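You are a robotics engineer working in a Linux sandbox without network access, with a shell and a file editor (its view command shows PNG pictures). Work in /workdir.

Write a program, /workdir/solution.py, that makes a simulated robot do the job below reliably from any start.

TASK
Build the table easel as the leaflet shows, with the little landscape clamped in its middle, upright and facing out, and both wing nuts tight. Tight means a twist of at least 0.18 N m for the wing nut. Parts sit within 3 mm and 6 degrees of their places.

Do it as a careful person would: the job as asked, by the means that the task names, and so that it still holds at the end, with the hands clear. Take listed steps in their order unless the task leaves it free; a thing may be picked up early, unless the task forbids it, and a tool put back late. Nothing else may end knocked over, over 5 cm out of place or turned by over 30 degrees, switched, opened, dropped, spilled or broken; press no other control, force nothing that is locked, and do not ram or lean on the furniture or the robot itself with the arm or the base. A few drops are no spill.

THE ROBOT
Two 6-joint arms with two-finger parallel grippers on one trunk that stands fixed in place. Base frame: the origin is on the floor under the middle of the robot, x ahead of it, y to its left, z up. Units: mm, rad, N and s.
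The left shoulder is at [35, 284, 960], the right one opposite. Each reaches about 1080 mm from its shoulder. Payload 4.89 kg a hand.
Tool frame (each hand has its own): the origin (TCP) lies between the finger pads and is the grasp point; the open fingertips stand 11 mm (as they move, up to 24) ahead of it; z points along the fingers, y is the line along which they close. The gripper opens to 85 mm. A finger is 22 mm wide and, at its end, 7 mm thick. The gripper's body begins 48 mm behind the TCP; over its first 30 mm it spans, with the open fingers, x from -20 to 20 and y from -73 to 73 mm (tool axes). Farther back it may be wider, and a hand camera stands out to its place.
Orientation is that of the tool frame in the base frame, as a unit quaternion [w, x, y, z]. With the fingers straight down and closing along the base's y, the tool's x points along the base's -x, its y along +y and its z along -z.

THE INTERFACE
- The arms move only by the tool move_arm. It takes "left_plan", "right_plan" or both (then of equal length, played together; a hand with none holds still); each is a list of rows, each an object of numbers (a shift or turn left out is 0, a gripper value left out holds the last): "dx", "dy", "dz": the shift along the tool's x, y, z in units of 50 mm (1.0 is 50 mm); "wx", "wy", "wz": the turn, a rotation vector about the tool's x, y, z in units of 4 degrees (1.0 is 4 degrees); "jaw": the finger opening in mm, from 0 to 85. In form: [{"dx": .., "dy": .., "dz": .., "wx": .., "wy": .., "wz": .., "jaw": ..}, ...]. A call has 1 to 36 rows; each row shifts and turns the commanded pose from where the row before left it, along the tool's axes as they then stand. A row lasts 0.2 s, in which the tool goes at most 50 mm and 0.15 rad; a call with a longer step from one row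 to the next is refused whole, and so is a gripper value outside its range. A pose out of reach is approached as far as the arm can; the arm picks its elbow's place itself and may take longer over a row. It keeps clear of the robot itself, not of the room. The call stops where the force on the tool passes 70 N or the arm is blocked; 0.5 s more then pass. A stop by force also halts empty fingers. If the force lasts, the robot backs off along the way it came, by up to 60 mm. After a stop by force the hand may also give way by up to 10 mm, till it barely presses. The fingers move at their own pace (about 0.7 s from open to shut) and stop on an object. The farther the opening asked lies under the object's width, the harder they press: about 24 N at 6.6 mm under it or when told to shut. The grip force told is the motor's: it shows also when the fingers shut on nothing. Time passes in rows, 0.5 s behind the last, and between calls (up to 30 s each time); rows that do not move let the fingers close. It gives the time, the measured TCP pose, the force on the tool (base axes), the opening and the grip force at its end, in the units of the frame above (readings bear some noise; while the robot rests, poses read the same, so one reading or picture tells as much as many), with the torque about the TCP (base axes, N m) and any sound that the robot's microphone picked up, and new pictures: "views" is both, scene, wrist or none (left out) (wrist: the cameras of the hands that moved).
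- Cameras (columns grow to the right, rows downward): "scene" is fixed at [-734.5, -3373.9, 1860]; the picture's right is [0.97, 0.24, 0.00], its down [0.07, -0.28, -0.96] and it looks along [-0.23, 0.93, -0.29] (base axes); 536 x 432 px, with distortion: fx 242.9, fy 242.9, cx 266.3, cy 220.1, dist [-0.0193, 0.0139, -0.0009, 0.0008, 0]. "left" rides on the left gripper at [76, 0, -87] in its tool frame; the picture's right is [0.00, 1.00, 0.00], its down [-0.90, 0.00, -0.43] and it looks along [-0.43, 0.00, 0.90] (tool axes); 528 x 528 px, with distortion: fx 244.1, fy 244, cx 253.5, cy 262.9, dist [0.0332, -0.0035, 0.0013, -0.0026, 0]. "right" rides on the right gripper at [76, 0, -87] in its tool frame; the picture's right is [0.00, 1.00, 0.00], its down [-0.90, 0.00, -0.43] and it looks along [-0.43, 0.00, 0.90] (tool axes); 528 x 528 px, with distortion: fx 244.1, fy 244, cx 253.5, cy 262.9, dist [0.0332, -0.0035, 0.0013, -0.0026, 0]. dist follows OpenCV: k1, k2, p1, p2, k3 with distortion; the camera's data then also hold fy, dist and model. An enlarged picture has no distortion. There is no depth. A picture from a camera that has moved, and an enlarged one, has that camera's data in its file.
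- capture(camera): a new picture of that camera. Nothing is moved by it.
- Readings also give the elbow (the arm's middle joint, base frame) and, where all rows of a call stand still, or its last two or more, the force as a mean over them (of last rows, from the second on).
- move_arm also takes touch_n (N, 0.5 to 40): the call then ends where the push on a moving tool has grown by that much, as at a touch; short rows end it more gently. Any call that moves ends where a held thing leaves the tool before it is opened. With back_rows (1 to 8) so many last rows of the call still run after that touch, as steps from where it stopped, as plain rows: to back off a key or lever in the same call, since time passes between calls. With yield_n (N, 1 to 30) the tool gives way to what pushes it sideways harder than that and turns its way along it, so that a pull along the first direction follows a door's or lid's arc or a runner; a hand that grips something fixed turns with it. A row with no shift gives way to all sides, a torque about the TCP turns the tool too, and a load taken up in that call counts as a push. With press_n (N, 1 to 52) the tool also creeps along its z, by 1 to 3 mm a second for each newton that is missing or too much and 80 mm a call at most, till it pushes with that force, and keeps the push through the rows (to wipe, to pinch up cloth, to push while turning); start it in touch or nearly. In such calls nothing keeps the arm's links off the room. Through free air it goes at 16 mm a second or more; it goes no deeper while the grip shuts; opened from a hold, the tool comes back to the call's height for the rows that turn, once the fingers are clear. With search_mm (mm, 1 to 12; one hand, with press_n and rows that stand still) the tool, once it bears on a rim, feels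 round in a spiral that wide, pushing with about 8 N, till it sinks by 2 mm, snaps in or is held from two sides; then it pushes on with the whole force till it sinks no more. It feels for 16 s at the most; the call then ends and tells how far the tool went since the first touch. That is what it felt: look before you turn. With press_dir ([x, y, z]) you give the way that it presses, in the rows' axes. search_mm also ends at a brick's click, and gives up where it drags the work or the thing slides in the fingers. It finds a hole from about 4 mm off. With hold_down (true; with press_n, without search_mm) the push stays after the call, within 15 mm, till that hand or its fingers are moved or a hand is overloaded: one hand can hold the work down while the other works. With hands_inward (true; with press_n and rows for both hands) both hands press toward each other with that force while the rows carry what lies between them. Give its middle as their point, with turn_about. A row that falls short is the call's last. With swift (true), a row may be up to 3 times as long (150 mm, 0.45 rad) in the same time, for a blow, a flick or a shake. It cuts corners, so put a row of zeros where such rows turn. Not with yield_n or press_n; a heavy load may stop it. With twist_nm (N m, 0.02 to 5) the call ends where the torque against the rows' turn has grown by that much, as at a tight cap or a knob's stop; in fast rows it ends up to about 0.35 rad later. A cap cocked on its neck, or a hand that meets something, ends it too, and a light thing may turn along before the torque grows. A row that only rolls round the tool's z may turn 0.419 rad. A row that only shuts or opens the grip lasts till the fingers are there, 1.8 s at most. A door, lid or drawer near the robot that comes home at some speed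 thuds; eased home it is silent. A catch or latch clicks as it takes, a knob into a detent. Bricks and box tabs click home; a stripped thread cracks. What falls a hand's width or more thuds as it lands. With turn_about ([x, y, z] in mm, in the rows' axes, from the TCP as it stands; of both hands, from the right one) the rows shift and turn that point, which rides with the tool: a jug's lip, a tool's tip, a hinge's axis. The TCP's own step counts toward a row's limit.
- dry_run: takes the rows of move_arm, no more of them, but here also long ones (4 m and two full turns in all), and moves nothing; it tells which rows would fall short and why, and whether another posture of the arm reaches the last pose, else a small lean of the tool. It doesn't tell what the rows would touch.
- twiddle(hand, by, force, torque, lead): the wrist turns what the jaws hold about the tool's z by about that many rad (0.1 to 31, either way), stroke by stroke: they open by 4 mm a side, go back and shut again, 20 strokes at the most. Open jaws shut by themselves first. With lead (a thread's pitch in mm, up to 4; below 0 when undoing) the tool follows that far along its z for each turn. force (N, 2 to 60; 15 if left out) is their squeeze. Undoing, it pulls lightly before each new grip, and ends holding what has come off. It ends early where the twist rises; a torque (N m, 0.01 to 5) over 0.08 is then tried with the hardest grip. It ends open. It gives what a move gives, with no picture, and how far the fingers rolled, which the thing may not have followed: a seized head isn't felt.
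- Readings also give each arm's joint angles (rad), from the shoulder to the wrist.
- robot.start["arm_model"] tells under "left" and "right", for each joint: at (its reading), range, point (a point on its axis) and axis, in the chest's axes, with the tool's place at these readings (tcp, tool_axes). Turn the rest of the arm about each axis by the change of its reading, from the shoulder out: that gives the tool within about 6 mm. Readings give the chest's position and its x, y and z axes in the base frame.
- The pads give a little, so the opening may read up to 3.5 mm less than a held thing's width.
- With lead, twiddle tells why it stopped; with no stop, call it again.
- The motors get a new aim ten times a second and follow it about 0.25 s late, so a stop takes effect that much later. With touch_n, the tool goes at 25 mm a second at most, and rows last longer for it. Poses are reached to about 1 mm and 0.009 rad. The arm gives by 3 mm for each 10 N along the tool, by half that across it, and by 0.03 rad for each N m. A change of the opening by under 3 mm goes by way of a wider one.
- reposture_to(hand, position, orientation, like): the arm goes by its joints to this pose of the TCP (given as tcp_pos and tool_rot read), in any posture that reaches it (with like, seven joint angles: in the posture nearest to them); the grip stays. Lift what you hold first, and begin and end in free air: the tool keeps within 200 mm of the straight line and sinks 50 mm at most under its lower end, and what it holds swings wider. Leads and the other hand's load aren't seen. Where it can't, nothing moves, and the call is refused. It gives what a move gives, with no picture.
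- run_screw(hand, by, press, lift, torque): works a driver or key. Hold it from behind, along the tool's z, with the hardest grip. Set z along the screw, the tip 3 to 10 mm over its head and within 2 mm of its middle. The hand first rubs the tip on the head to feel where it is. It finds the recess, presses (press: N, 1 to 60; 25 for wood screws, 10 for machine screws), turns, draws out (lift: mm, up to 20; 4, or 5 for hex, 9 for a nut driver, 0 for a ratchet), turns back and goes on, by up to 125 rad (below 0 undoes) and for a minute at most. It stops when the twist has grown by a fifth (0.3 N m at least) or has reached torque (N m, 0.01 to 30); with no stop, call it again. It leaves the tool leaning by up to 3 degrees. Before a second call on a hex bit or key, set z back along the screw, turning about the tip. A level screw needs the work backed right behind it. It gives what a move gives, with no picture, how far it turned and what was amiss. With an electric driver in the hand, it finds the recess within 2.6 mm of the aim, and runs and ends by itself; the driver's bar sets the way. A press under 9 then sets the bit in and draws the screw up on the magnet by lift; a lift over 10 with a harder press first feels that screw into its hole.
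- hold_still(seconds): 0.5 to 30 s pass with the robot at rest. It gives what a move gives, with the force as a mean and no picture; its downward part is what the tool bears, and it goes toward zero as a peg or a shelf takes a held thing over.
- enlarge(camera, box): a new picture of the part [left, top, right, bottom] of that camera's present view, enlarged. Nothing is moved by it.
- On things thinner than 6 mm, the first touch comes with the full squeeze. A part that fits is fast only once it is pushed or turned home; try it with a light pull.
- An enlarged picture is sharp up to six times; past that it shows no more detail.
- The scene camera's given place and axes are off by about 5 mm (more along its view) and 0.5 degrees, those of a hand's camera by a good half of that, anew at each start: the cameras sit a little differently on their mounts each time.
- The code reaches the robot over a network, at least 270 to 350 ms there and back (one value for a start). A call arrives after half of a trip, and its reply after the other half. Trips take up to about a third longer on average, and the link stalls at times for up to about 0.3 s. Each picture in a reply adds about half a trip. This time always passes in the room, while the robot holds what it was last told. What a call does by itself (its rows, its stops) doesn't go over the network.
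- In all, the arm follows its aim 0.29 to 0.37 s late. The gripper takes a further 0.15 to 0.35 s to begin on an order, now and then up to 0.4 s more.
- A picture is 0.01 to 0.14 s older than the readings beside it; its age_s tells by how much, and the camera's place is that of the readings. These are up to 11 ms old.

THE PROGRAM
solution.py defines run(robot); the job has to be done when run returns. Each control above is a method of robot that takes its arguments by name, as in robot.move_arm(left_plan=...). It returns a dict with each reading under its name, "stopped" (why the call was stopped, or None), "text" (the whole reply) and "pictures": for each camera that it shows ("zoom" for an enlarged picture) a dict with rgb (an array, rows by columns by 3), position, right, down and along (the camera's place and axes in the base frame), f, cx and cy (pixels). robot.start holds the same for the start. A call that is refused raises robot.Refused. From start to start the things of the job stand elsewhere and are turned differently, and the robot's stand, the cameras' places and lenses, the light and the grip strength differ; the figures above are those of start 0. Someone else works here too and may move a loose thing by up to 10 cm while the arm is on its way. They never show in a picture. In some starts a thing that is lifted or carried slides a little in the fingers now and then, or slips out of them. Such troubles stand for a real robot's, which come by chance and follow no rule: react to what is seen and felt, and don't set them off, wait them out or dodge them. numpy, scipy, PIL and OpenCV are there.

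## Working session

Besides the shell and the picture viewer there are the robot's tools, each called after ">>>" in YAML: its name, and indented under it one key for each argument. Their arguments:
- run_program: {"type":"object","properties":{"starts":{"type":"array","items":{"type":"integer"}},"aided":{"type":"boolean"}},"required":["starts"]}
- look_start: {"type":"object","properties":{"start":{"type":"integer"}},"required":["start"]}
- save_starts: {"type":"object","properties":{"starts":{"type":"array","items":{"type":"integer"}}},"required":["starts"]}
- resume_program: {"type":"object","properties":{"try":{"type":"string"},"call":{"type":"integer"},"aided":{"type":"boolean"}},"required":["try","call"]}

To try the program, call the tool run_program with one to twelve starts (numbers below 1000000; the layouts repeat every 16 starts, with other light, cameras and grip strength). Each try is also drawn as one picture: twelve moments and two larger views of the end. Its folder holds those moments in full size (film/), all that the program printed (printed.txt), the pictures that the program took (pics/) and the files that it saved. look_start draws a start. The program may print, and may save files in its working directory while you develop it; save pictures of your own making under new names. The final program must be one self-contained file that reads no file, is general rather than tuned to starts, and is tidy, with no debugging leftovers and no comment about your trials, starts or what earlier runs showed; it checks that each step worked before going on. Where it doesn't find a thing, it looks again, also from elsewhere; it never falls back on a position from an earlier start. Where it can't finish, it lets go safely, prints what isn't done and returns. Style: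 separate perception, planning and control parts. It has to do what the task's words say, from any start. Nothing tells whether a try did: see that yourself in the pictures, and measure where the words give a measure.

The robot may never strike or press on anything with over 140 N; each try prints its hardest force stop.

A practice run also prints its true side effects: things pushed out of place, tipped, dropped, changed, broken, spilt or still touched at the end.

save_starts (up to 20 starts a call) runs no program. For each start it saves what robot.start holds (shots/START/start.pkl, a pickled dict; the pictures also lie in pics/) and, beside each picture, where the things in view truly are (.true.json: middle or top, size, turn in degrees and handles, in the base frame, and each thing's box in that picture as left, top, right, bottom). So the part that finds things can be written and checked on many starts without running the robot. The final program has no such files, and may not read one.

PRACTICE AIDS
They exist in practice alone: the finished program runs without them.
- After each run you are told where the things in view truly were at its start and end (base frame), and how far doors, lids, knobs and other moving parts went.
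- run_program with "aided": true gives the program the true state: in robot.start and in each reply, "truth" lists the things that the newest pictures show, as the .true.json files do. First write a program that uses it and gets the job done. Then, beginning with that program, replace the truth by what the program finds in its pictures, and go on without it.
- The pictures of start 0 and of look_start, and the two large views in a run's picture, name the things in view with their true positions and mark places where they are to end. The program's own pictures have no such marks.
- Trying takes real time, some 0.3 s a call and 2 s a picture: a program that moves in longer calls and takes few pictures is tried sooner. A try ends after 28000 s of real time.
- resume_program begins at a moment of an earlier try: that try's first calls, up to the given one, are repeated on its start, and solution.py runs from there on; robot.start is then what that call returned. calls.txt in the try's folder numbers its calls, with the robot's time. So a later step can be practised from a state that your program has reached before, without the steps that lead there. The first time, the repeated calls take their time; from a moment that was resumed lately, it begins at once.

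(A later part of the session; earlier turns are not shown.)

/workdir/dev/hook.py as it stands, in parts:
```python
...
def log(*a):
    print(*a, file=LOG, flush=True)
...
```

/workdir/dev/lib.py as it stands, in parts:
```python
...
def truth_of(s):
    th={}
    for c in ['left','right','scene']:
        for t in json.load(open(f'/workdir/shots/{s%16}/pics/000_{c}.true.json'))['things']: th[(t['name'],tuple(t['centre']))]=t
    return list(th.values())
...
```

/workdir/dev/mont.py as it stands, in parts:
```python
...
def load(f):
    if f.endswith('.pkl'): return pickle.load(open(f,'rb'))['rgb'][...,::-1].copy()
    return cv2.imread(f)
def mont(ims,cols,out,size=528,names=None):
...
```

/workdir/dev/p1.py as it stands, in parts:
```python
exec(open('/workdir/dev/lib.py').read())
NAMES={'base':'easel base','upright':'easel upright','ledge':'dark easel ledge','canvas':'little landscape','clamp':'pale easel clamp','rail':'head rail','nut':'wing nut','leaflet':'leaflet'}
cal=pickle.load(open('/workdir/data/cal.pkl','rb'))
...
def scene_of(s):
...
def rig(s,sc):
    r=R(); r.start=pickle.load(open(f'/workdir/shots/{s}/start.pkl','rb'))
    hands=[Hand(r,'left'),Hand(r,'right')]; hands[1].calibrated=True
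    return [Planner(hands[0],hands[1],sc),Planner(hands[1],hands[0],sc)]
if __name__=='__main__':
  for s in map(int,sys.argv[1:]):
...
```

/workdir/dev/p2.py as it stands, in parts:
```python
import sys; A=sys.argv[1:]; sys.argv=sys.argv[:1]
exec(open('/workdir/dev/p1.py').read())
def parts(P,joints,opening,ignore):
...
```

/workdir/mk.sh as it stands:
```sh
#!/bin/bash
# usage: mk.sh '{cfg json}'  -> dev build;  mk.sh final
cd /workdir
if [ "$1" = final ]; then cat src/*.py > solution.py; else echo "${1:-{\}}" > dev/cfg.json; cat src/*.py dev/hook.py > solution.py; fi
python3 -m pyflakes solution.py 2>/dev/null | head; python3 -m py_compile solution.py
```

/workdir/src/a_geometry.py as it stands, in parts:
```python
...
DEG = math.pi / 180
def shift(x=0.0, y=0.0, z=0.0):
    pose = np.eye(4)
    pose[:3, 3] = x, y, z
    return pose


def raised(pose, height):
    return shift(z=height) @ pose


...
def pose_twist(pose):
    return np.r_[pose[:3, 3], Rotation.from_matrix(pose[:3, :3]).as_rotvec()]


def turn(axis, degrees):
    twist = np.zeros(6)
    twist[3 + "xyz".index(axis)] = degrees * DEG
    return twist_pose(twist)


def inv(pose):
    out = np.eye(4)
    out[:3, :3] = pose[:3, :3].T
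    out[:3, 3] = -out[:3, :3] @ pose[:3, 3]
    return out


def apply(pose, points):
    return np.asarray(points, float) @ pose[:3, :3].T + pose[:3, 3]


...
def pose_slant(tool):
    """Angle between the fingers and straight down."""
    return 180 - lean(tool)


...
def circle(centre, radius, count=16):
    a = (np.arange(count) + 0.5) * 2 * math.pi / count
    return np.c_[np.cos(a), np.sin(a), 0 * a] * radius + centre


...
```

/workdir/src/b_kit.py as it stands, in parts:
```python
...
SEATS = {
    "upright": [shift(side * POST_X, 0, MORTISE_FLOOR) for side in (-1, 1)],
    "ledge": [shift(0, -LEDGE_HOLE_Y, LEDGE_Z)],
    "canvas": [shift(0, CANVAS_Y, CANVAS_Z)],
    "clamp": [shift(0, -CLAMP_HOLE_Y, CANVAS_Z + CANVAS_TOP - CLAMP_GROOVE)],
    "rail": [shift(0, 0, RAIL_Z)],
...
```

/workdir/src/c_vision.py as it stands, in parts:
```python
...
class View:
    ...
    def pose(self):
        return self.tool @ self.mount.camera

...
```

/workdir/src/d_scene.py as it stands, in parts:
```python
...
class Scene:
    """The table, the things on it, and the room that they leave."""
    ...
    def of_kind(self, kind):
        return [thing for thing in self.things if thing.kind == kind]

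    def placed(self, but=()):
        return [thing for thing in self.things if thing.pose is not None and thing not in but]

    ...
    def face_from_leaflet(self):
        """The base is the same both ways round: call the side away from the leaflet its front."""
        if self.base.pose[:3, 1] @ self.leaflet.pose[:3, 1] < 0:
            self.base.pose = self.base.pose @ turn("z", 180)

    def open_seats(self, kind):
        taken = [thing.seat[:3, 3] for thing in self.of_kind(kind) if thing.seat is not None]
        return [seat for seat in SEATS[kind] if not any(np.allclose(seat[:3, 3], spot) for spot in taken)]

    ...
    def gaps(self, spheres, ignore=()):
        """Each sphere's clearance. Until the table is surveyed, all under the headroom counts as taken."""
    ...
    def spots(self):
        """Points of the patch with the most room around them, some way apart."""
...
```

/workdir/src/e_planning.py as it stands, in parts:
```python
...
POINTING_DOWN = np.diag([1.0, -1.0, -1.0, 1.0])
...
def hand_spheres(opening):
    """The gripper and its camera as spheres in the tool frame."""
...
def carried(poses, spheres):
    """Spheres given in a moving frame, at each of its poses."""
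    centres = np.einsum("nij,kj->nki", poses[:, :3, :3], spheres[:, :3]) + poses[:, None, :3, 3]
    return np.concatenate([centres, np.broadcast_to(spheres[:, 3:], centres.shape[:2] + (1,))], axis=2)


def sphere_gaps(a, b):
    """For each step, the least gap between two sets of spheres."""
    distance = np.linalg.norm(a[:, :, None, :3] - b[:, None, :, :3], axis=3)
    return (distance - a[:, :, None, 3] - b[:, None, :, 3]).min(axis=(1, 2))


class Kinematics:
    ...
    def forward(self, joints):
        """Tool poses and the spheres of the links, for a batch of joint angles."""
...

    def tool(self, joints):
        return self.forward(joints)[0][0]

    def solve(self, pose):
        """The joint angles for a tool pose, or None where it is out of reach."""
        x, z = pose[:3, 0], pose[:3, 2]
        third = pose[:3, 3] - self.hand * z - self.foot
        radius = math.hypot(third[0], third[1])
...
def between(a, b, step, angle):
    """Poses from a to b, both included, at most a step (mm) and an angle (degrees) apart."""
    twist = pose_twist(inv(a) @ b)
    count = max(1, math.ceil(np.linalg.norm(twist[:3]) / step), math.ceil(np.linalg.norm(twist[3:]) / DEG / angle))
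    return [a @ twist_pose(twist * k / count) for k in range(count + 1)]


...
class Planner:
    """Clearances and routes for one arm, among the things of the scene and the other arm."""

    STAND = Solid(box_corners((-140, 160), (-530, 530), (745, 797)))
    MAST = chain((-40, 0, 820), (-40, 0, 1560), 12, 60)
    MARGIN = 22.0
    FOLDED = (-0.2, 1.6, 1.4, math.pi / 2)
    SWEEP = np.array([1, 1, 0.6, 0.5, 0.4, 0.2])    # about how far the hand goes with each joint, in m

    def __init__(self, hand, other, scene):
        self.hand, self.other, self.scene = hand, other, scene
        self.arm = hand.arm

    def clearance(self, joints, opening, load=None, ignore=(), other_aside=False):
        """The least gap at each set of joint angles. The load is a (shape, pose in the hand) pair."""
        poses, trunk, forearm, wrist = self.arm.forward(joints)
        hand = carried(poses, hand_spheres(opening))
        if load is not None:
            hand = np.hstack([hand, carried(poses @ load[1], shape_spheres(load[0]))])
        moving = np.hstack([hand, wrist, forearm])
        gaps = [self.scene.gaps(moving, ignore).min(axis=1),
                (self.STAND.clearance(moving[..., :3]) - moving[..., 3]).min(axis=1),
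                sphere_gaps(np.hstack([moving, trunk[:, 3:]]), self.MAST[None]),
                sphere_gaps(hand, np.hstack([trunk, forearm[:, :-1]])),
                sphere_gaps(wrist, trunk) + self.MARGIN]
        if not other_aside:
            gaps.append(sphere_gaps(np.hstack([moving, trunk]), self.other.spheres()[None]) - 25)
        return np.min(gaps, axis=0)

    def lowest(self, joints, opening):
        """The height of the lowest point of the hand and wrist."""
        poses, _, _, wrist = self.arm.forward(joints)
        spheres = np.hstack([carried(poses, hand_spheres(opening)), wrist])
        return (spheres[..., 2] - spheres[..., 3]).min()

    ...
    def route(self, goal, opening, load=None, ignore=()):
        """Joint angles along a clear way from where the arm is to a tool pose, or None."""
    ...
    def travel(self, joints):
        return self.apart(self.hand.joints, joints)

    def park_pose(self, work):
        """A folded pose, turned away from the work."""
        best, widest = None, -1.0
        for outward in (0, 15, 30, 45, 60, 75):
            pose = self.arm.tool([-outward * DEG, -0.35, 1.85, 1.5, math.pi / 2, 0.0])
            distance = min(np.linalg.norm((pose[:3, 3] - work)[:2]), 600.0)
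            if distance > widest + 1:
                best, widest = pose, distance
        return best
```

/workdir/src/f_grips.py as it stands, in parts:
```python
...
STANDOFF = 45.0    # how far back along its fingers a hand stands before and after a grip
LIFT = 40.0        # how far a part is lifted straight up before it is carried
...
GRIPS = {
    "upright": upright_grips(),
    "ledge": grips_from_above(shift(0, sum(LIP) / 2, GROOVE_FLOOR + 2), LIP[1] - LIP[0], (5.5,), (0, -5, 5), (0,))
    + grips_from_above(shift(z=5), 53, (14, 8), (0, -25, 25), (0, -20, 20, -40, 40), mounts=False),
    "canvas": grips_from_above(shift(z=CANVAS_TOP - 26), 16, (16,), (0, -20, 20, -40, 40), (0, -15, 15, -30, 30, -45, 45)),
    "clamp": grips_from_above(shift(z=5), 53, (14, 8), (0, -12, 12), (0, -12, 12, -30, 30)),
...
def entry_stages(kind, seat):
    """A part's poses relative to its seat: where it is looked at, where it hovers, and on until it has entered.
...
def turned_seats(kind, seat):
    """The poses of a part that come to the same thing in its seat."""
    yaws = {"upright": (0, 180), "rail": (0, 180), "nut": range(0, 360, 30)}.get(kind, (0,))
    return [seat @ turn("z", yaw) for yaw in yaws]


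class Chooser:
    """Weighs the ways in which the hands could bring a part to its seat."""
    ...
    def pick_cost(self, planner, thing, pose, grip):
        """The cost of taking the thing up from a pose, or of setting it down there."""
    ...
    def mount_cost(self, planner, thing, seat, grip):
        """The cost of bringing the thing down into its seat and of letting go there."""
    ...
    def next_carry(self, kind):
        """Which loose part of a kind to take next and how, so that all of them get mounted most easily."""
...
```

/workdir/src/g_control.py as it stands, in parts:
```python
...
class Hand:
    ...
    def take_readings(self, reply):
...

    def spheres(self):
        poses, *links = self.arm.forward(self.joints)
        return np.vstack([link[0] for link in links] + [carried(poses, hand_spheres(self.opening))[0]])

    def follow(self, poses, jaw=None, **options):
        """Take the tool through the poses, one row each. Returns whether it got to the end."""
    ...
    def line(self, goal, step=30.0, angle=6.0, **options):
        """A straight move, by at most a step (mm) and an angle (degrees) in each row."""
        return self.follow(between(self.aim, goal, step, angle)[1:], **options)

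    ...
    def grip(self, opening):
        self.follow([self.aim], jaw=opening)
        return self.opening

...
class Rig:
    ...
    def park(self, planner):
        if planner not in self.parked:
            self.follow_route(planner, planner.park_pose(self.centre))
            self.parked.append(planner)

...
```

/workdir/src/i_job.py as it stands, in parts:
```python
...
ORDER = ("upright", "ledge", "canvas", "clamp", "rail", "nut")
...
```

View /workdir/pics/t.png

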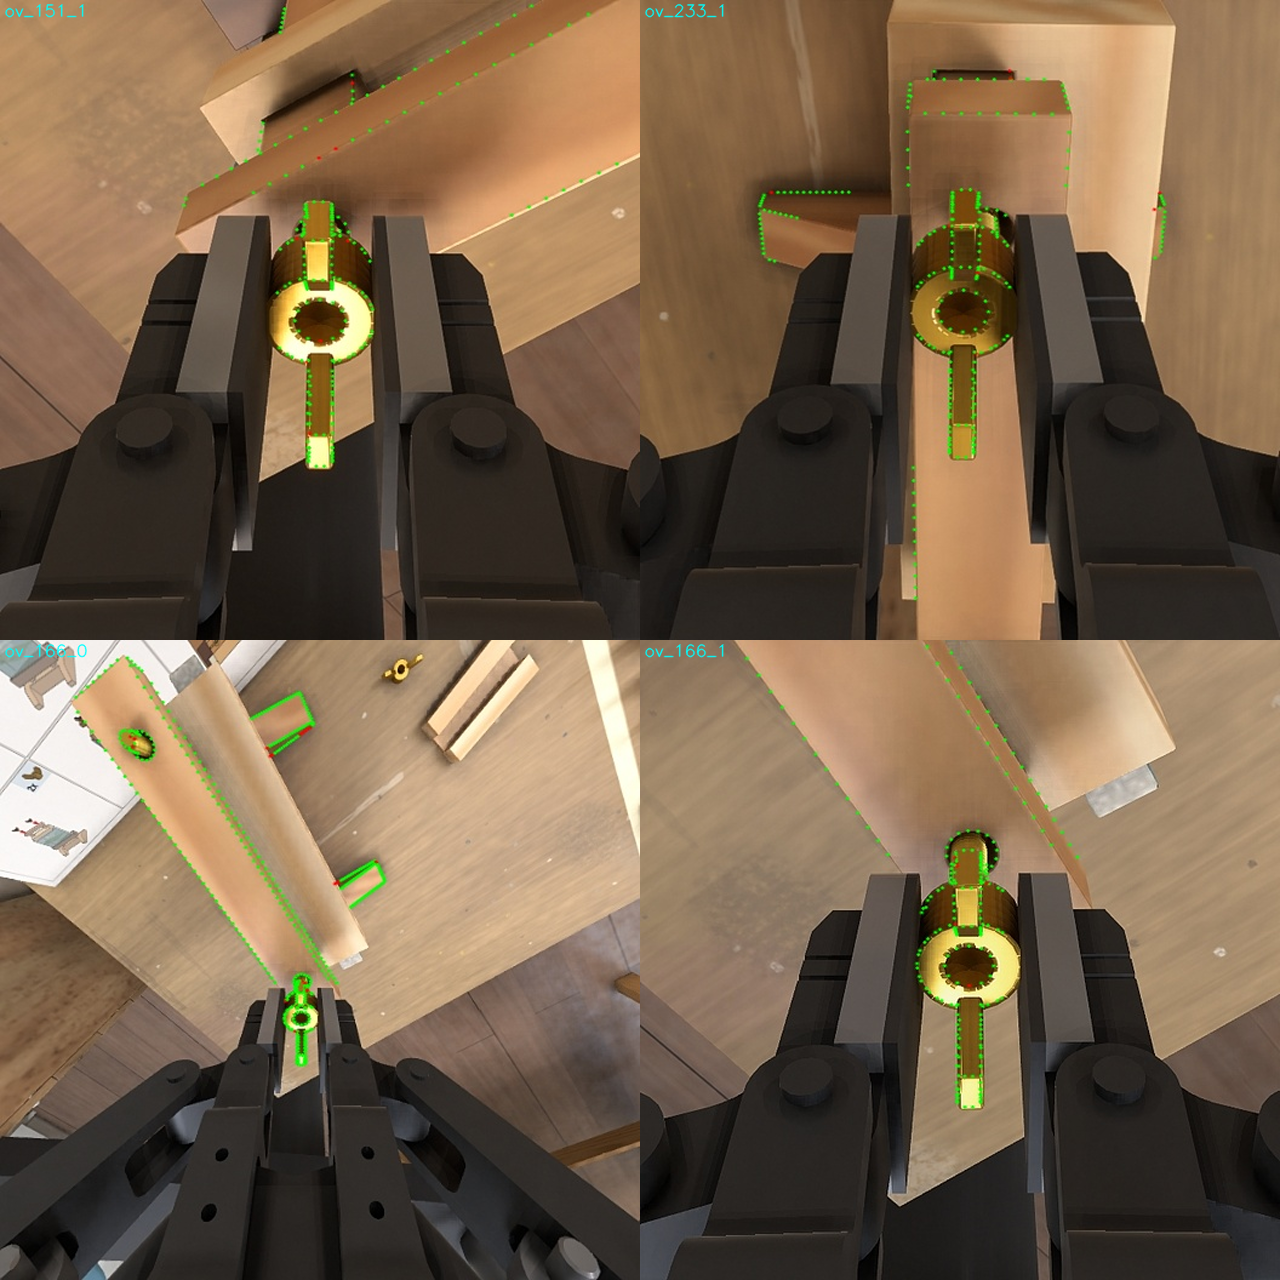

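```bash
cd /workdir && python3 - <<'EOF'
s=open('src/e_planning.py').read()
s=s.replace('''    def tool(self, joints):
        return self.forward(joints)[0][0]
''','''    def tool(self, joints):
        return self.forward(joints)[0][0]

    def spheres(self, joints, opening):
        poses, *links = self.forward(joints)
        return np.vstack([link[0] for link in links] + [carried(poses, hand_spheres(opening))[0]])
''')
s=s.replace('''        if not other_aside:
            gaps.append(sphere_gaps(np.hstack([moving, trunk]), self.other.spheres()[None]) - 25)
        return np.min(gaps, axis=0)
''','''        other = self.other.arm.spheres(self.PARKED if other_aside else self.other.joints, 85.0)
        return np.min(gaps + [sphere_gaps(np.hstack([moving, trunk]), other[None]) - 25], axis=0)
''')
s=s.replace('''    FOLDED = (-0.2, 1.6, 1.4, math.pi / 2)
''','''    FOLDED = (-0.2, 1.6, 1.4, math.pi / 2)
    PARKED = np.array([-0.5, -0.3, 1.1, 0.8, math.pi / 2, 0.0])
''')
s=s[:s.index("\n    def park_pose(")]
open('src/e_planning.py','w').write(s)
s=open('src/g_control.py').read()
s=s.replace('''    def spheres(self):
        poses, *links = self.arm.forward(self.joints)
        return np.vstack([link[0] for link in links] + [carried(poses, hand_spheres(self.opening))[0]])

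''','')
s=s.replace("planner.park_pose(self.centre)","planner.arm.tool(planner.PARKED)")
open('src/g_control.py','w').write(s)
s=open('dev/p1.py').read()
s=s[:s.index("if __name__")]+'''def play(s,flip=0,routes=False):
        sc=scene_of(s); pl=rig(s,sc); ch=Chooser(sc,pl); t0=time.time(); sc.face_from_leaflet()
        sc.base.pose=sc.base.pose@turn('z',flip); out=f'{s} {flip}: '; worst=999
        for p in pl: p.hand.joints=p.PARKED; p.hand.aim=p.arm.tool(p.PARKED)
        for kind in ORDER:
            for k in range(6):
                if not any(t.seat is None for t in sc.of_kind(kind)): break
                th,c=ch.next_carry(kind)
                if c is None:
                    out+=kind[:3].upper()+' NONE | '; th.seat=sc.open_seats(kind)[0]; th.pose=sc.base.pose@th.seat; continue
                tool=th.pose@c.grip.pose; p=c.planner
                out+='%s %s %.1f t%.0f%s| '%(kind[:3],p.hand.side[0],c.cost,pose_slant(tool),' RELAY' if c.seat is None else '')
                p.hand.calibrated=True
                goal=c.goal if c.seat is None else sc.base.pose@c.seat
                for q in (p.arm.solve(tool),p.arm.solve(goal@c.grip.pose)):
                    worst=min(worst,sphere_gaps(p.arm.spheres(q,40.)[None],p.other.arm.spheres(p.PARKED,85.)[None])[0])
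                if routes:
                    t1=time.time(); p.other.joints=p.PARKED; p.other.aim=p.other.arm.tool(p.PARKED)
                    if p.route(tool@shift(z=-STANDOFF),round(c.grip.opening)) is None: out+='NOROUTE1 '
                    p.hand.aim=raised(tool,LIFT); p.hand.joints=p.arm.solve(p.hand.aim); th.pose=None
                    g=raised(goal,LIFT) if c.seat is None else goal@entry_stages(kind,c.seat)[0]
                    r=p.route(g@c.grip.pose,round(c.grip.width),(th.shape,inv(c.grip.pose)))
                    if r is None: out+='NOROUTE2 '
                    if time.time()-t1>6: out+='(%.0fs) '%(time.time()-t1)
                    p.hand.aim=goal@c.grip.pose@shift(z=-STANDOFF); p.hand.joints=p.arm.solve(p.hand.aim)
                sc.holder_empty|=th is sc.canvas
                th.pose,th.seat=goal,c.seat
        print(out,'other %.0f'%worst,round(time.time()-t0),flush=True)
if __name__=='__main__':
  for s in map(int,sys.argv[2:]): play(s,routes='r' in sys.argv[1],flip=180*('f' in sys.argv[1]))
'''
open('dev/p1.py','w').write(s)
EOF
export OMP_NUM_THREADS=1; python3 dev/p1.py - 0 1 4 5 6 7 9 10 > /tmp/a.txt 2>&1 & python3 dev/p1.py - 12 13 2 3 8 11 14 15 > /tmp/b.txt 2>&1; wait; cat /tmp/a.txt /tmp/b.txt
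```

```text
0 0: upr r 0.0 t45| upr r 1.0 t35| led r 5.4 t0| can r 5.1 t15| cla r 0.6 t0| rai r 0.0 t0| nut r 3.2 t12 RELAY| nut r 0.2 t0| nut r 4.1 t25 RELAY| nut r 0.0 t0|  other 245 65
1 0: upr r 0.8 t35| upr r 2.0 t35| led r 5.4 t0| can r 0.4 t0| cla r 0.6 t0| rai r 0.0 t0| nut r 0.3 t0| nut l 3.0 t0|  other 245 27
4 0: upr r 0.0 t45| upr l 3.0 t45| led l 5.4 t0| can r 3.3 t15| cla r 1.8 t12| rai r 1.2 t0| nut r 0.6 t0| nut r 3.2 t12 RELAY| nut l 0.2 t0|  other 271 43
5 0: upr r 0.0 t45| upr l 3.2 t45| led r 5.4 t0| can r 3.6 t30 RELAY| can r 0.4 t0| cla r 0.6 t0| rai r 0.0 t0| nut r 0.0 t0| nut r 2.1 t25 RELAY| nut l 0.0 t0|  other 281 47
6 0: upr r 1.4 t45| upr r 1.7 t25| led r 5.4 t0| can r 3.3 t15| cla r 0.6 t0| rai r 0.0 t0| nut r 0.6 t0| nut r 1.5 t12 RELAY| nut r 0.5 t0|  other 253 40
7 0: upr r 1.7 t25| upr r 3.3 t25| led r 5.4 t0| can r 6.0 t15| cla r 0.6 t0| rai r 0.0 t0| nut r 0.1 t0| nut r 1.0 t0|  other 247 22
9 0: upr r 0.4 t45| upr r 1.2 t45| led r 5.4 t0| can r 2.9 t30 RELAY| can r 0.4 t0| cla r 1.4 t0| rai r 0.0 t0| nut r 0.0 t0| nut r 0.0 t0|  other 251 24
10 0: upr r 1.3 t35| upr l 5.2 t52| led r 5.4 t0| can l 4.3 t15 RELAY| can r 0.4 t0| cla r 0.6 t0| rai r 0.0 t0| nut r 0.0 t0| nut r 1.5 t12 RELAY| nut r 0.0 t0|  other 273 48
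12 0: upr r 1.7 t25| upr r 2.5 t25| led r 5.4 t0| can l 5.9 t30 RELAY| can r 0.4 t0| cla r 0.6 t0| rai r 0.0 t0| nut r 0.0 t0| nut r 1.4 t12 RELAY| nut l 0.0 t0|  other 248 54
13 0: upr r 1.0 t35| upr r 1.2 t45| led r 5.4 t0| can r 2.9 t30 RELAY| can r 0.4 t0| cla r 0.6 t0| rai r 1.0 t0| nut r 0.0 t0| nut r 1.1 t0|  other 246 27
2 0: upr l 3.9 t52| upr l 9.0 t35 RELAY| upr r 4.4 t58| led r 9.4 t0| can r 0.4 t0| cla r 1.4 t0| rai r 0.3 t0| nut r 0.7 t0| nut r 2.9 t0|  other 39 19
3 0: upr r 0.8 t52| upr r 3.8 t52| led r 9.2 t0| can r 0.4 t0| cla r 0.6 t0| rai r 0.2 t0| nut r 0.0 t0| nut r 0.0 t0|  other 413 14
8 0: upr r 2.5 t45| UPR NONE | led r 7.8 t0| can r 0.4 t0| cla r 0.6 t0| rai r 0.0 t0| nut r 0.0 t0| nut r 0.5 t0|  other 407 16
11 0: upr r 2.7 t52| upr l 14.2 t25 RELAY| upr l 5.0 t58| led r 12.7 t40 RELAY| led r 5.4 t0| can r 0.4 t0| cla r 0.6 t0| rai r 0.0 t0| nut r 0.0 t0| nut r 2.8 t0|  other 55 19
Traceback (most recent call last):
  File "/workdir/dev/p1.py", line 51, in <module>
    for s in map(int,sys.argv[2:]): play(s,routes='r' in sys.argv[1],flip=180*('f' in sys.argv[1]))
                                    ~~~~^^^^^^^^^^^^^^^^^^^^^^^^^^^^^^^^^^^^^^^^^^^^^^^^^^^^^^^^^^^
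  File "/workdir/dev/p1.py", line 23, in play
    sc=scene_of(s); pl=rig(s,sc); ch=Chooser(sc,pl); t0=time.time(); sc.face_from_leaflet()
  File "/workdir/dev/p1.py", line 9, in scene_of
    d,m,w,z=load_survey(s); m.correction=cal[s][0]; base=cal[s][1]; m.table_colour=table_colour(w,base[:3,3],720)
            ~~~~~~~~~~~^^^
  File "<string>", line 20, in load_survey
FileNotFoundError: [Errno 2] No such file or directory: '/workdir/data/s14.pkl'
```

```bash
cd /workdir && export OMP_NUM_THREADS=1 && cat > dev/t1.py <<'EOF'
src=open('/workdir/dev/p1.py').read(); exec(src[:src.index("if __name__")])
for s in (2,3,8,11,14,15):
    T=truth_of(s); print(s,[(t['name'][-7:],[round(x) for x in t['centre'][:2]],t['yaw']) for t in T if t['name'] in ('easel base','easel upright','dark easel ledge','leaflet')])
for s in (8,):
    sc=scene_of(s); pl=rig(s,sc); ch=Chooser(sc,pl); sc.face_from_leaflet()
    th=sc.of_kind('upright')[0]
    for seat in SEATS['upright']:
      for p in pl:
        for turned in turned_seats('upright',seat):
          goal=sc.base.pose@turned
          print('seat',goal[:3,3],p.hand.side,'hand dir',(goal@GRIPS['upright'][0].pose)[:3,2])
          for g in GRIPS['upright']:
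            if g.opening<36: continue
            tool=goal@g.pose; q=p.arm.solve(tool)
            lim=p.arm.limits.copy(); p.arm.limits=np.array([[-9,9.]]*6); q2=p.arm.solve(tool); p.arm.limits=lim
            if abs(g.pose[2,3]-105)<30 or g.cost>3: print('    z%.0f slant %.0f'%(g.pose[2,3],pose_slant(tool)),q2,q is not None and p.clearance(q[None],20,None,[th],True),ch.mount_cost(p,th,turned,g))
EOF
python3 dev/t1.py | head -90
```

```text
2 [('el base', [497, -467], -89.0), ('upright', [374, -327], -89.0), ('upright', [409, -229], -85.0), ('l ledge', [338, -489], -96.0)]
3 [('el base', [541, -512], 94.0), ('upright', [406, -341], -90.0), ('upright', [364, -264], -87.0), ('l ledge', [341, -492], -100.0)]
8 [('el base', [524, -506], -91.0), ('upright', [448, -367], -90.0), ('upright', [481, -297], -99.0), ('l ledge', [325, -508], 108.0)]
11 [('el base', [449, -446], -88.0), ('upright', [401, -296], -89.0), ('upright', [460, -232], -89.0), ('l ledge', [245, -440], -88.0)]
14 [('el base', [425, -508], 104.0), ('upright', [370, -347], -90.0), ('upright', [315, -295], -91.0), ('l ledge', [262, -606], -90.0)]
15 [('el base', [476, -500], -90.0), ('upright', [415, -353], -88.0), ('upright', [402, -277], -87.0), ('l ledge', [283, -529], -69.0)]
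seat [ 525.12 -450.78  725.72] left hand dir [-0.71  0.02 -0.71]
    z101 slant 45 None False inf
    z126 slant 45 None False inf
    z151 slant 45 None False inf
    z98 slant 55 None False inf
    z123 slant 55 None False inf
    z148 slant 55 None False inf
    z96 slant 65 None False inf
    z121 slant 65 None False inf
    z146 slant 65 None False inf
    z102 slant 38 None False inf
    z127 slant 38 None False inf
    z152 slant 38 None False inf
    z197 slant 32 None False inf
    z198 slant 25 None False inf
seat [ 525.12 -450.78  725.72] left hand dir [ 0.71 -0.02 -0.71]
    z101 slant 45 [1.12 1.44 0.29 2.16 2.25 0.94] [18.39] 3.720220122334255
    z126 slant 45 [1.12 1.41 0.29 2.13 2.25 0.94] [17.52] 3.6652532165507754
    z151 slant 45 [1.12 1.39 0.27 2.08 2.25 0.94] [17.34] 4.272163316744193
    z98 slant 55 [1.14 1.48 0.32 2.35 2.4  0.87] [10.97] inf
    z123 slant 55 [1.14 1.44 0.33 2.33 2.4  0.87] [8.35] inf
    z148 slant 55 [1.14 1.41 0.34 2.3  2.4  0.87] [7.27] inf
    z96 slant 65 [1.17 1.65 0.11 2.48 2.54 0.75] False inf
    z121 slant 65 [1.17 1.57 0.2  2.5  2.54 0.75] False inf
    z146 slant 65 [1.17 1.52 0.24 2.49 2.54 0.75] [1.79] inf
    z102 slant 38 [1.09 1.46 0.17 1.99 2.14 0.96] False inf
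    z127 slant 38 [1.09 1.44 0.14 1.94 2.14 0.96] False inf
    z152 slant 38 [1.09 1.46 0.04 1.86 2.14 0.96] False inf
    z197 slant 32 None False inf
    z198 slant 25 None False inf
seat [ 525.12 -450.78  725.72] right hand dir [-0.71  0.02 -0.71]
    z101 slant 45 [-0.26  0.64  1.56  1.44  1.74  2.97] [2.11] inf
    z126 slant 45 [-0.26  0.61  1.54  1.38  1.74  2.97] [10.62] inf
    z151 slant 45 [-0.26  0.58  1.52  1.33  1.74  2.97] [19.14] inf
    z98 slant 55 [-0.25  0.76  1.42  1.23  1.76  3.01] [-38.67] inf
    z123 slant 55 [-0.25  0.72  1.41  1.19  1.76  3.01] [-30.16] inf
    z148 slant 55 [-0.25  0.69  1.39  1.14  1.76  3.01] [-21.64] inf
    z96 slant 65 [-0.24  0.87  1.29  1.04  1.77  3.05] False inf
    z121 slant 65 [-0.24  0.84  1.28  1.    1.77  3.05] False inf
    z146 slant 65 [-0.24  0.81  1.27  0.95  1.77  3.05] False inf
    z102 slant 38 [-0.27  0.57  1.66  1.58  1.72  2.95] [27.39] inf
    z127 slant 38 [-0.27  0.53  1.64  1.53  1.72  2.95] [35.9] inf
    z152 slant 38 [-0.27  0.5   1.62  1.47  1.72  2.95] [44.42] inf
    z197 slant 32 [-0.28  0.38  1.65  1.49  1.7   2.92] [68.87] inf
    z198 slant 25 [-0.29  0.31  1.74  1.63  1.68  2.9 ] [81.46] 3.7410534575855525
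seat [ 525.12 -450.78  725.72] right hand dir [ 0.71 -0.02 -0.71]
    z101 slant 45 [-0.6   0.56  2.74  3.99  1.17 -0.43] [41.37] inf
    z126 slant 45 [-0.6   0.41  2.74  3.85  1.17 -0.43] [61.35] inf
    z151 slant 45 [-0.6   0.26  2.74  3.69  1.17 -0.43] [59.94] 3.4236845976093857
    z98 slant 55 [-0.68  0.87  2.76  4.47  1.05 -0.41] [34.89] inf
    z123 slant 55 [-0.68  0.72  2.78  4.35  1.05 -0.41] [40.36] inf
    z148 slant 55 [-0.68  0.55  2.8   4.2   1.05 -0.41] [49.66] inf
    z96 slant 65 [-0.75  1.15  2.71  4.88  0.93 -0.36] False inf
    z121 slant 65 [-0.75  1.04  2.75  4.8   0.93 -0.36] False inf
    z146 slant 65 [-0.75  0.9   2.79  4.7   0.93 -0.36] [5.97] inf
    z102 slant 38 [-0.55  0.39  2.69  3.67  1.25 -0.43] [41.87] 2.5544846828567893
    z127 slant 38 [-0.55  0.25  2.69  3.53  1.25 -0.43] [66.87] 2.368887436898487
    z152 slant 38 [-0.55  0.13  2.67  3.39  1.25 -0.43] [78.44] 2.0346999142461923
    z197 slant 32 [-0.52 -0.1   2.56  2.96  1.32 -0.43] [114.99] 0.0
    z198 slant 25 [-0.47 -0.11  2.47  2.76  1.39 -0.41] [128.59] 0.0
seat [ 522.68 -560.75  725.72] left hand dir [-0.71  0.02 -0.71]
    z101 slant 45 None False inf
    z126 slant 45 None False inf
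    z151 slant 45 None False inf
    z98 slant 55 None False inf
    z123 slant 55 None False inf
    z148 slant 55 None False inf
    z96 slant 65 None False inf
    z121 slant 65 None False inf
    z146 slant 65 None False inf
    z102 slant 38 None False inf
    z127 slant 38 None False inf
    z152 slant 38 None False inf
    z197 slant 32 None False inf
    z198 slant 25 None False inf
seat [ 522.68 -560.75  725.72] left hand dir [ 0.71 -0.02 -0.71]
    z101 slant 45 None False inf
    z126 slant 45 None False inf
    z151 slant 45 None False inf
    z98 slant 55 None False inf
    z123 slant 55 None False inf
    z148 slant 55 None False inf
    z96 slant 65 None False inf
    z121 slant 65 None False inf
```

```bash
cd /workdir && export OMP_NUM_THREADS=1 && cat > dev/t1.py <<'EOF'
src=open('/workdir/dev/p1.py').read(); exec(src[:src.index("if __name__")])
import matplotlib
def plan_view(sc,extra=()):
    im=np.full((700,700,3),255,np.uint8); c=sc.base.pose[:3,3]
    P=lambda p: np.rint(np.c_[350-(p[:,1]-c[1])*0.7,350-(p[:,0]-c[0])*0.7]).astype(np.int32)
    for p in P(sc.clutter.data): cv2.circle(im,tuple(p.tolist()),1,(200,200,255),-1)
    for t in sc.placed():
        for so in t.shape.solids: cv2.polylines(im,[cv2.convexHull(P(apply(t.pose,so.corners)))],True,(0,0,0))
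    for p in P(np.array(sc.spots())): cv2.circle(im,tuple(p.tolist()),3,(0,160,0),-1)
    return im
ims=[]
for s in (2,3,8,11):
    sc=scene_of(s); pl=rig(s,sc); ch=Chooser(sc,pl); sc.face_from_leaflet(); ims.append(plan_view(sc))
    if s!=8: continue
    for th in sc.of_kind('upright'):
      print('upright',th.middle,'axis',th.pose[:3,2])
      for p in pl:
        for g in GRIPS['upright']:
            if g.opening<36: continue
            tool=th.pose@g.pose; q=p.arm.solve(tool)
            if g.pose[2,3]>140: print('  ',p.hand.side,'z%.0f slant %.0f'%(g.pose[2,3],pose_slant(tool)),q,q is not None and (p.clearance(q[None],36,None,[th,'table'],True),round(p.lowest(q[None],36))),ch.pick_cost(p,th,th.pose,g))
mont(ims,2,'/workdir/pics/t.png',560,['2','3','8','11'])
EOF
sed -i '/import matplotlib/d' dev/t1.py; python3 dev/t1.py | head -90
```

```text
upright [ 448.26 -366.69  726.72] axis [1. 0. 0.]
   left z151 slant 45 None False inf
   left z148 slant 35 None False inf
   left z146 slant 25 None False inf
   left z152 slant 52 None False inf
   left z197 slant 58 None False inf
   left z198 slant 65 None False inf
   right z151 slant 45 [-0.14  0.65  1.85  1.71  1.67 -0.1 ] (array([-11.09]), 723) inf
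   right z148 slant 35 [-0.15  0.55  1.98  1.92  1.66 -0.13] (array([-4.58]), 723) inf
   right z146 slant 25 [-0.16  0.46  2.12  2.15  1.64 -0.15] (array([-1.59]), 724) inf
   right z152 slant 52 [-0.13  0.72  1.75  1.57  1.68 -0.09] (array([-16.01]), 723) inf
   right z197 slant 58 [-0.12  0.86  1.52  1.37  1.68 -0.07] (array([-64.97]), 723) inf
   right z198 slant 65 [-0.12  0.94  1.42  1.23  1.68 -0.05] (array([-90.21]), 722) inf
upright [ 480.37 -294.3   726.72] axis [ 0.99 -0.16  0.  ]
   left z151 slant 45 None False inf
   left z148 slant 35 None False inf
   left z146 slant 25 [0.79 1.36 0.33 1.33 1.32 0.59] (array([20.5]), 724) inf
   left z152 slant 52 None False inf
   left z197 slant 58 None False inf
   left z198 slant 65 None False inf
   right z151 slant 45 [-0.07  0.7   1.73  1.65  1.51  0.07] (array([-6.43]), 723) inf
   right z148 slant 35 [-0.06  0.6   1.87  1.87  1.51  0.08] (array([18.06]), 723) 4.166666666666667
   right z146 slant 25 [-0.05  0.52  2.01  2.09  1.53  0.1 ] (array([20.5]), 724) 5.0
   right z152 slant 52 [-0.07  0.77  1.64  1.51  1.5   0.06] (array([-34.86]), 723) inf
   right z197 slant 58 [-0.08  0.91  1.4   1.3   1.5   0.04] (array([-83.44]), 723) inf
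   right z198 slant 65 [-0.08  0.99  1.3   1.16  1.5   0.03] (array([-85.01]), 722) inf
```

View /workdir/pics/t.png

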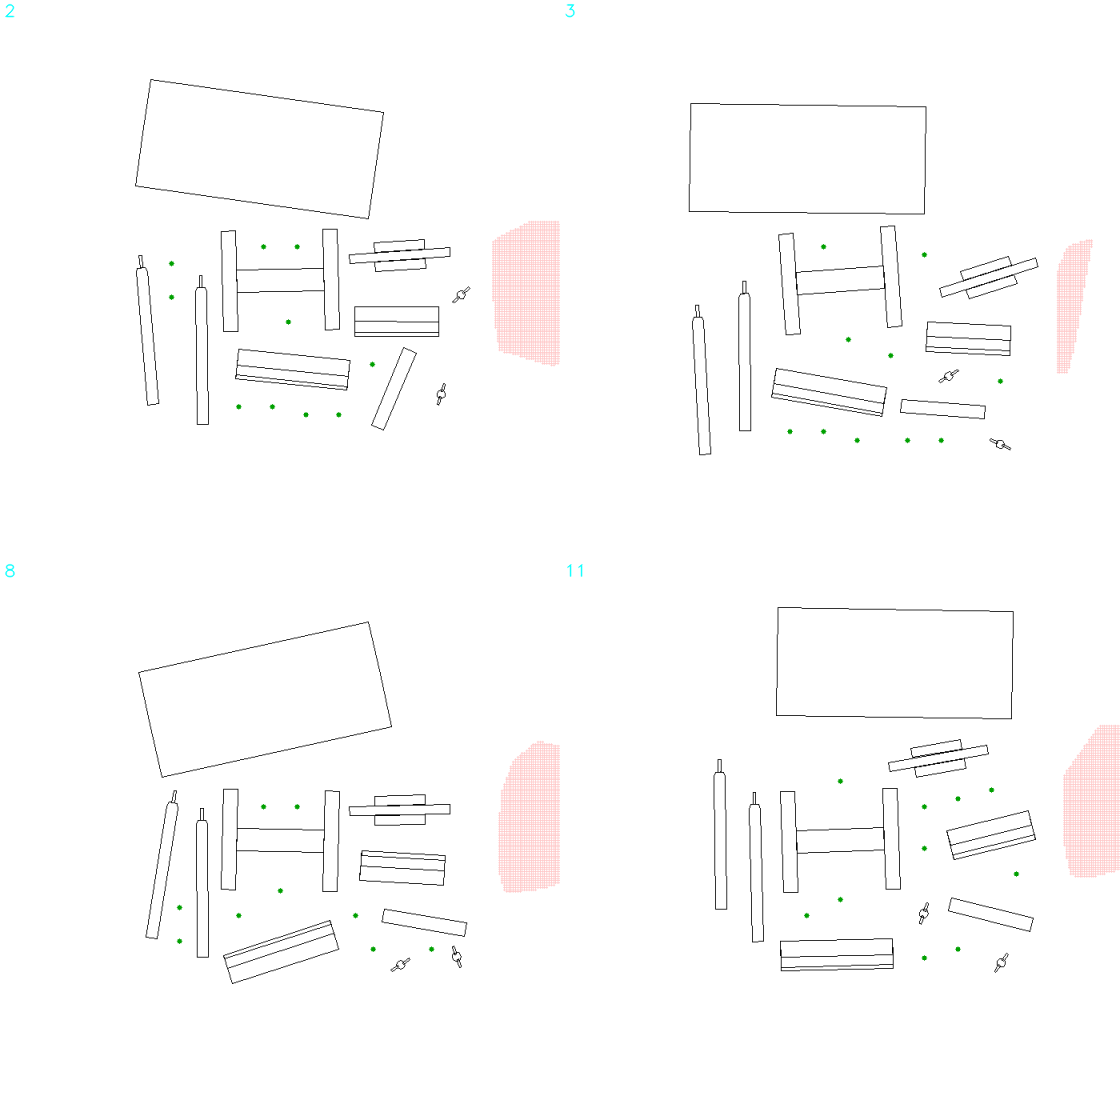

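```bash
cd /workdir && cat > dev/x.py <<'EOF'
import re
def rows_of(path):
    steps = np.array([pose_twist(inv(a) @ b) for a, b in zip(path, path[1:])])
    return [dict(zip(("dx", "dy", "dz", "wx", "wy", "wz"), row)) for row in (steps / np.repeat([50, 4 * DEG], 3)).round(6).tolist()]
np.set_printoptions(precision=2)
L,R=b.rig.planners
b.scene.headroom=900
b.rig.park(L)
h=R.hand; rng=np.random.default_rng(1); out=[]
home=np.array([0.0,0.2,1.7,1.9,1.57,0.0]); h.travel(np.linspace(h.joints,home,20),40)
while len(out)<260:
    r=rng.uniform(100,520); a=rng.uniform(-70,100)*DEG
    pose=shift(60+r*np.cos(a),-420+r*np.sin(a),rng.uniform(740,1150))@turn('z',rng.uniform(0,360))@POINTING_DOWN@turn('y',rng.uniform(-70,70))@turn('x',rng.uniform(-12,12))
    if len(out)%3==0: pose[:3,3]+=(pose[:3,3]-[60,-420,0])*[.8,.8,0]
    q=R.arm.solve(pose)
    if q is None: continue
    b.scene.headroom=0
    if R.clearance(q[None],85.)[0]>60 and q[2]<2.6: continue
    Q=np.linspace(h.joints,q,37)[1:]
    try: rep=robot.r.dry_run(right_plan=rows_of([h.aim]+list(R.arm.forward(Q)[0])))
    except robot.Refused as e: continue
    out.append((Q,rep['text']))
pickle.dump((out,L.hand.joints),open('dry.pkl','wb'))
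# what a shortfall does to the commanded pose
p0=h.aim
h.line(shift(700,0,0)@p0,45.); log(h.tool[:3,3]-p0[:3,3])
rep=robot.r.move_arm(right_plan=rows_of(between(h.tool,shift(-100,0,0)@h.tool,40,5))); log(rep['text']); h.take_readings(rep); log(h.tool[:3,3]-p0[:3,3])
rep=robot.r.move_arm(right_plan=rows_of(between(h.tool,shift(300,0,0)@h.tool,40,5))); log(rep['text']); h.take_readings(rep); log(h.tool[:3,3]-p0[:3,3])
rep=robot.r.hold_still(seconds=1.0); log(rep['text'])
EOF
./mk.sh '{"script":"/workdir/dev/x.py"}'
```

```text
(no output)
```

>>> run_program:
  starts: [2]
  aided: true

```text
start 2: the program ran to its end; ended at 106 s after 266 calls; force stops 2, the hardest at 124 N; side effects: none; picture: runs/019_start2/film.png
truly, at the start (base frame, mm): easel base middle [497.0, -467.0, 741.0], turned -89.0 degrees; easel upright middle [374.0, -327.0, 727.0], turned -89.0 degrees; easel upright middle [409.0, -229.0, 727.0], turned -85.0 degrees; dark easel ledge middle [338.0, -489.0, 735.0], turned -96.0 degrees; little landscape middle [541.0, -680.0, 791.0], turned -86.0 degrees; pale easel clamp middle [424.0, -675.0, 732.0], turned -90.0 degrees; head rail middle [304.0, -670.0, 727.0], turned 158.0 degrees; wing nut middle [294.0, -754.0, 729.0], turned 170.0 degrees; wing nut middle [471.0, -790.0, 729.0], turned -48.0 degrees; fibre washer middle [289.0, -938.0, 739.0], turned -90.0 degrees; orange oil study middle [386.0, -928.0, 776.0], turned -90.0 degrees; brass thumb nut middle [289.0, -886.0, 735.0], turned -90.0 degrees; fibre washer middle [289.0, -988.0, 739.0], turned -90.0 degrees; brass thumb nut middle [289.0, -833.0, 735.0], turned -90.0 degrees; fittings board middle [289.0, -913.0, 728.0], turned -90.0 degrees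; green oil study middle [422.0, -928.0, 776.0], turned -90.0 degrees
truly, at the end (base frame, mm): easel base middle [497.0, -467.0, 741.0], turned -89.0 degrees; easel upright middle [374.0, -327.0, 727.0], turned -89.0 degrees; easel upright middle [409.0, -229.0, 727.0], turned -85.0 degrees; dark easel ledge middle [338.0, -489.0, 735.0], turned -96.0 degrees; little landscape middle [541.0, -680.0, 791.0], turned -86.0 degrees; pale easel clamp middle [424.0, -675.0, 732.0], turned -90.0 degrees; head rail middle [304.0, -670.0, 727.0], turned 158.0 degrees; leaflet middle [730.0, -429.0, 853.0], turned -98.0 degrees
calls 3 cpu 7 real 165
```

```bash
cd /workdir && D=runs/$(ls runs | tail -1); grep -v -E "^left_|chest|joint angles|elbow" $D/log.txt | cut -c1-400 | head -60; cat > dev/t2.py <<EOF
src=open('/workdir/dev/p1.py').read(); exec(src[:src.index("if __name__")])
import re
out,lq=pickle.load(open('/workdir/$D/dry.pkl','rb'))
sc=Scene(0); L,R=rig(2,sc); L.hand.joints=lq
def parts(q):
    poses,trunk,fore,wrist=R.arm.forward(q); hand=carried(poses,hand_spheres(85.)); moving=np.hstack([hand,wrist,fore])
    return np.array([(R.STAND.clearance(moving[...,:3])-moving[...,3]).min(axis=1),sphere_gaps(np.hstack([moving,trunk[:,3:]]),R.MAST[None]),sphere_gaps(hand,np.hstack([trunk,fore[:,:-1]])),sphere_gaps(wrist,trunk),sphere_gaps(np.hstack([moving,trunk]),L.arm.spheres(lq,85.)[None])]).T
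ok=[]; bad=[]
for Q,text in out:
    m=re.search(r'\(row (\d+): ([^;]*); short by ([\d.]+)',text); P=parts(Q)
    if m: k=int(m[1])-1; bad.append((R.clearance(Q[k:k+1],85.)[0],P[k],m[2],m[3],Q[k])); ok+=list(P[:k])
    else: ok+=list(P)
print(len(bad),'min ok',np.min(ok,axis=0))
np.set_printoptions(precision=1)
for b in sorted(bad,key=lambda b:-b[0])[:25]: print(round(b[0]),b[1].round(),b[2][14:],b[3],b[4])
EOF
python3 dev/t2.py
```

```text
  #1 t6 move_arm {'left_plan': 21}  tcp [ 346.7  424.7 1396.8] F [-0.7 -0.5  0.6] T [ 0. -6.  2.] gap 85.2  
  #2 t11 move_arm {'right_plan': 23}  tcp [ 615.8 -285.8 1007. ] F [0.1 0.2 0.4] T [-1.  0.  2.] gap 85.0  
  #3 t101 move_arm {'right_plan': 16}  tcp [ 847.  -285.6 1010.1] F [-1.4 -1.3  0.4] T [ -2. -10.   2.] gap 85.0 stopped in row 7 (right hand): the force on the tool passed its limit at 70 N (the readings are from after the stop); the commanded pose is now the measured one 
     EXTRA {'stops so far': '1, the hardest at 70 N', 'stopped in row 7 (right hand)': 'the force on the tool passed its limit at 70 N (the readings are from after the stop); the commanded pose is now the measured one'}
[231.21   0.19   3.07]
t: 102.6
right_tcp_pos: [749.7, -286.6, 1007.9]
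right_tool_rot: [-0.004, 0.0, 1.0, -0.001]
right_ft_force: [0.4, 0.5, -0.4]
right_ft_torque: [0.02, 0.0, 0.01]
right_finger_gap: 85.0
right_grasp_force: 0.1
right joints allow a turn about the tool's z of: [2.967, -2.967]
stops so far: 1, the hardest at 70 N
[133.91  -0.81   0.87]
t: 104.3
right_tcp_pos: [849.0, -284.6, 1005.7]
right_tool_rot: [0.017, 0.0, 1.0, 0.002]
right_ft_force: [-0.2, 0.1, -1.2]
right_ft_torque: [-0.04, -0.02, -0.02]
right_finger_gap: 85.0
right_grasp_force: 0.1
right hand out of reach, approached as far as the arm can: row 5 (row 5: joint 3 at its end (1 is at the shoulder); short by 15.0 mm and 0.0 rad)
right joints allow a turn about the tool's z of: [2.967, -2.967]
stops so far: 2, the hardest at 124 N
stopped in row 5 (right hand): the force on the tool passed its limit at 124 N (the readings are from after the stop); the commanded pose is now the measured one
[233.21   1.19  -1.33]
t: 106.1
right_tcp_pos: [847.9, -285.3, 1007.7]
right_tool_rot: [0.005, 0.0, 1.0, 0.0]
right_ft_force: [-3.5, 0.5, -1.7]
right_mean force: [-3.88, 0.17, -0.99]
right_ft_torque: [0.0, -0.27, -0.01]
right_finger_gap: 85.0
right_grasp_force: 0.0
stops so far: 2, the hardest at 124 N
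STATE 3
84 min ok [-13.54 -77.44  12.29  10.52 -16.28]
71 [298. 179.  71. 274. 450.] meet the robot's body 4.0 [0.  1.1 0.9 2.5 2.6 0.8]
70 [ 77.  95.  70. 222. 178.] meet the robot's body 9.0 [0.9 0.7 2.1 2.9 2.6 1.3]
67 [170. 251.  67. 145. 488.] meet the robot's body 14.0 [-0.7  0.1  2.4  2.8  2.6 -1.7]
51 [200. 188.  51. 217. 457.] meet the robot's body 9.0 [-0.1  0.9  2.1  3.4  2.6 -1.9]
43 [172.  67.  62.  21. 277.] meet the robot's body 3.0 [ 0.3 -1.   2.8  2.1  0.7 -1.1]
42 [ 77. 247.  97.  20. 489.] meet the robot's body 9.0 [-0.7  0.6  2.8  4.1  1.3  2.8]
38 [ 87. 305. 118.  16. 538.] meet the robot's body 6.0 [-1.1  0.3  2.8  3.4  1.3 -0.7]
36 [ 79. 235. 116.  14. 481.] meet the robot's body 11.0 [-0.6  0.6  2.8  3.8  0.6  2.1]
35 [129. 200. 112.  13. 456.] meet the robot's body 4.0 [-0.3  0.3  2.8  3.2  1.6  2.5]
34 [105.  65.  34.  16. 310.] meet the robot's body 3.0 [-0.5 -0.6  2.8  2.1  2.4 -1.6]
34 [165. 118.  78.  12. 358.] meet the robot's body 5.0 [-0.3 -0.4  2.8  3.2  2.3  0.6]
30 [ 85.  75.  30.  21. 217.] meet the robot's body 5.0 [-1.8 -1.   2.8  1.9  1.6 -2.9]
29 [155. 169. 100.   7. 406.] meet the robot's body 8.0 [ 0.1 -0.6  2.8  2.9  1.3 -0.3]
27 [ 78.  75.  90.   5. 354.] meet the robot's body 14.0 [ 1.2 -0.7  2.8  2.4  1.8 -2.1]
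27 [105. 170.  27. 118. 407.] meet the robot's body 14.0 [ 0.3 -0.6  2.5  1.4  1.5 -2.9]
27 [184. 119.  27. 149. 263.] meet the robot's body 4.0 [-1.9 -0.9  2.4  1.3  1.6 -0.7]
25 [ 85. 174.  25.  63. 417.] meet the robot's body 12.0 [ 0.3 -0.8  2.7  1.7  1.9 -1.1]
24 [110. 188.  24. 144. 397.] meet the robot's body 7.0 [-0.8 -0.2  2.4  1.3  1.3 -2.8]
20 [ 75.  96.  20.  59. 349.] meet the robot's body 6.0 [-0.4 -0.8  2.7  1.7  1.8 -0.6]
20 [148. 108.  20.  71. 320.] meet the robot's body 10.0 [-0.  -1.   2.6  1.2  0.8  0.8]
19 [ 61.  19.  24.  59. 234.] meet the robot's body 6.0 [-1.1 -0.7  2.7  1.7  1.5  2.6]
17 [111. 177.  17. 142. 380.] meet the robot's body 12.0 [-1.  -0.3  2.4  1.2  1.6 -0.1]
17 [232. 178.  17. 183. 349.] meet the robot's body 4.0 [-2.1 -0.6  2.2  0.8  1.6  3. ]
17 [ 47.  38.  17.  53. 331.] meet the robot's body 5.0 [ 1.2 -0.   2.7  1.9  2.5 -0.7]
16 [141.  80.  16. 149. 295.] meet the robot's body 9.0 [-0.9 -0.5  2.4  1.2  1.5  0.1]
```

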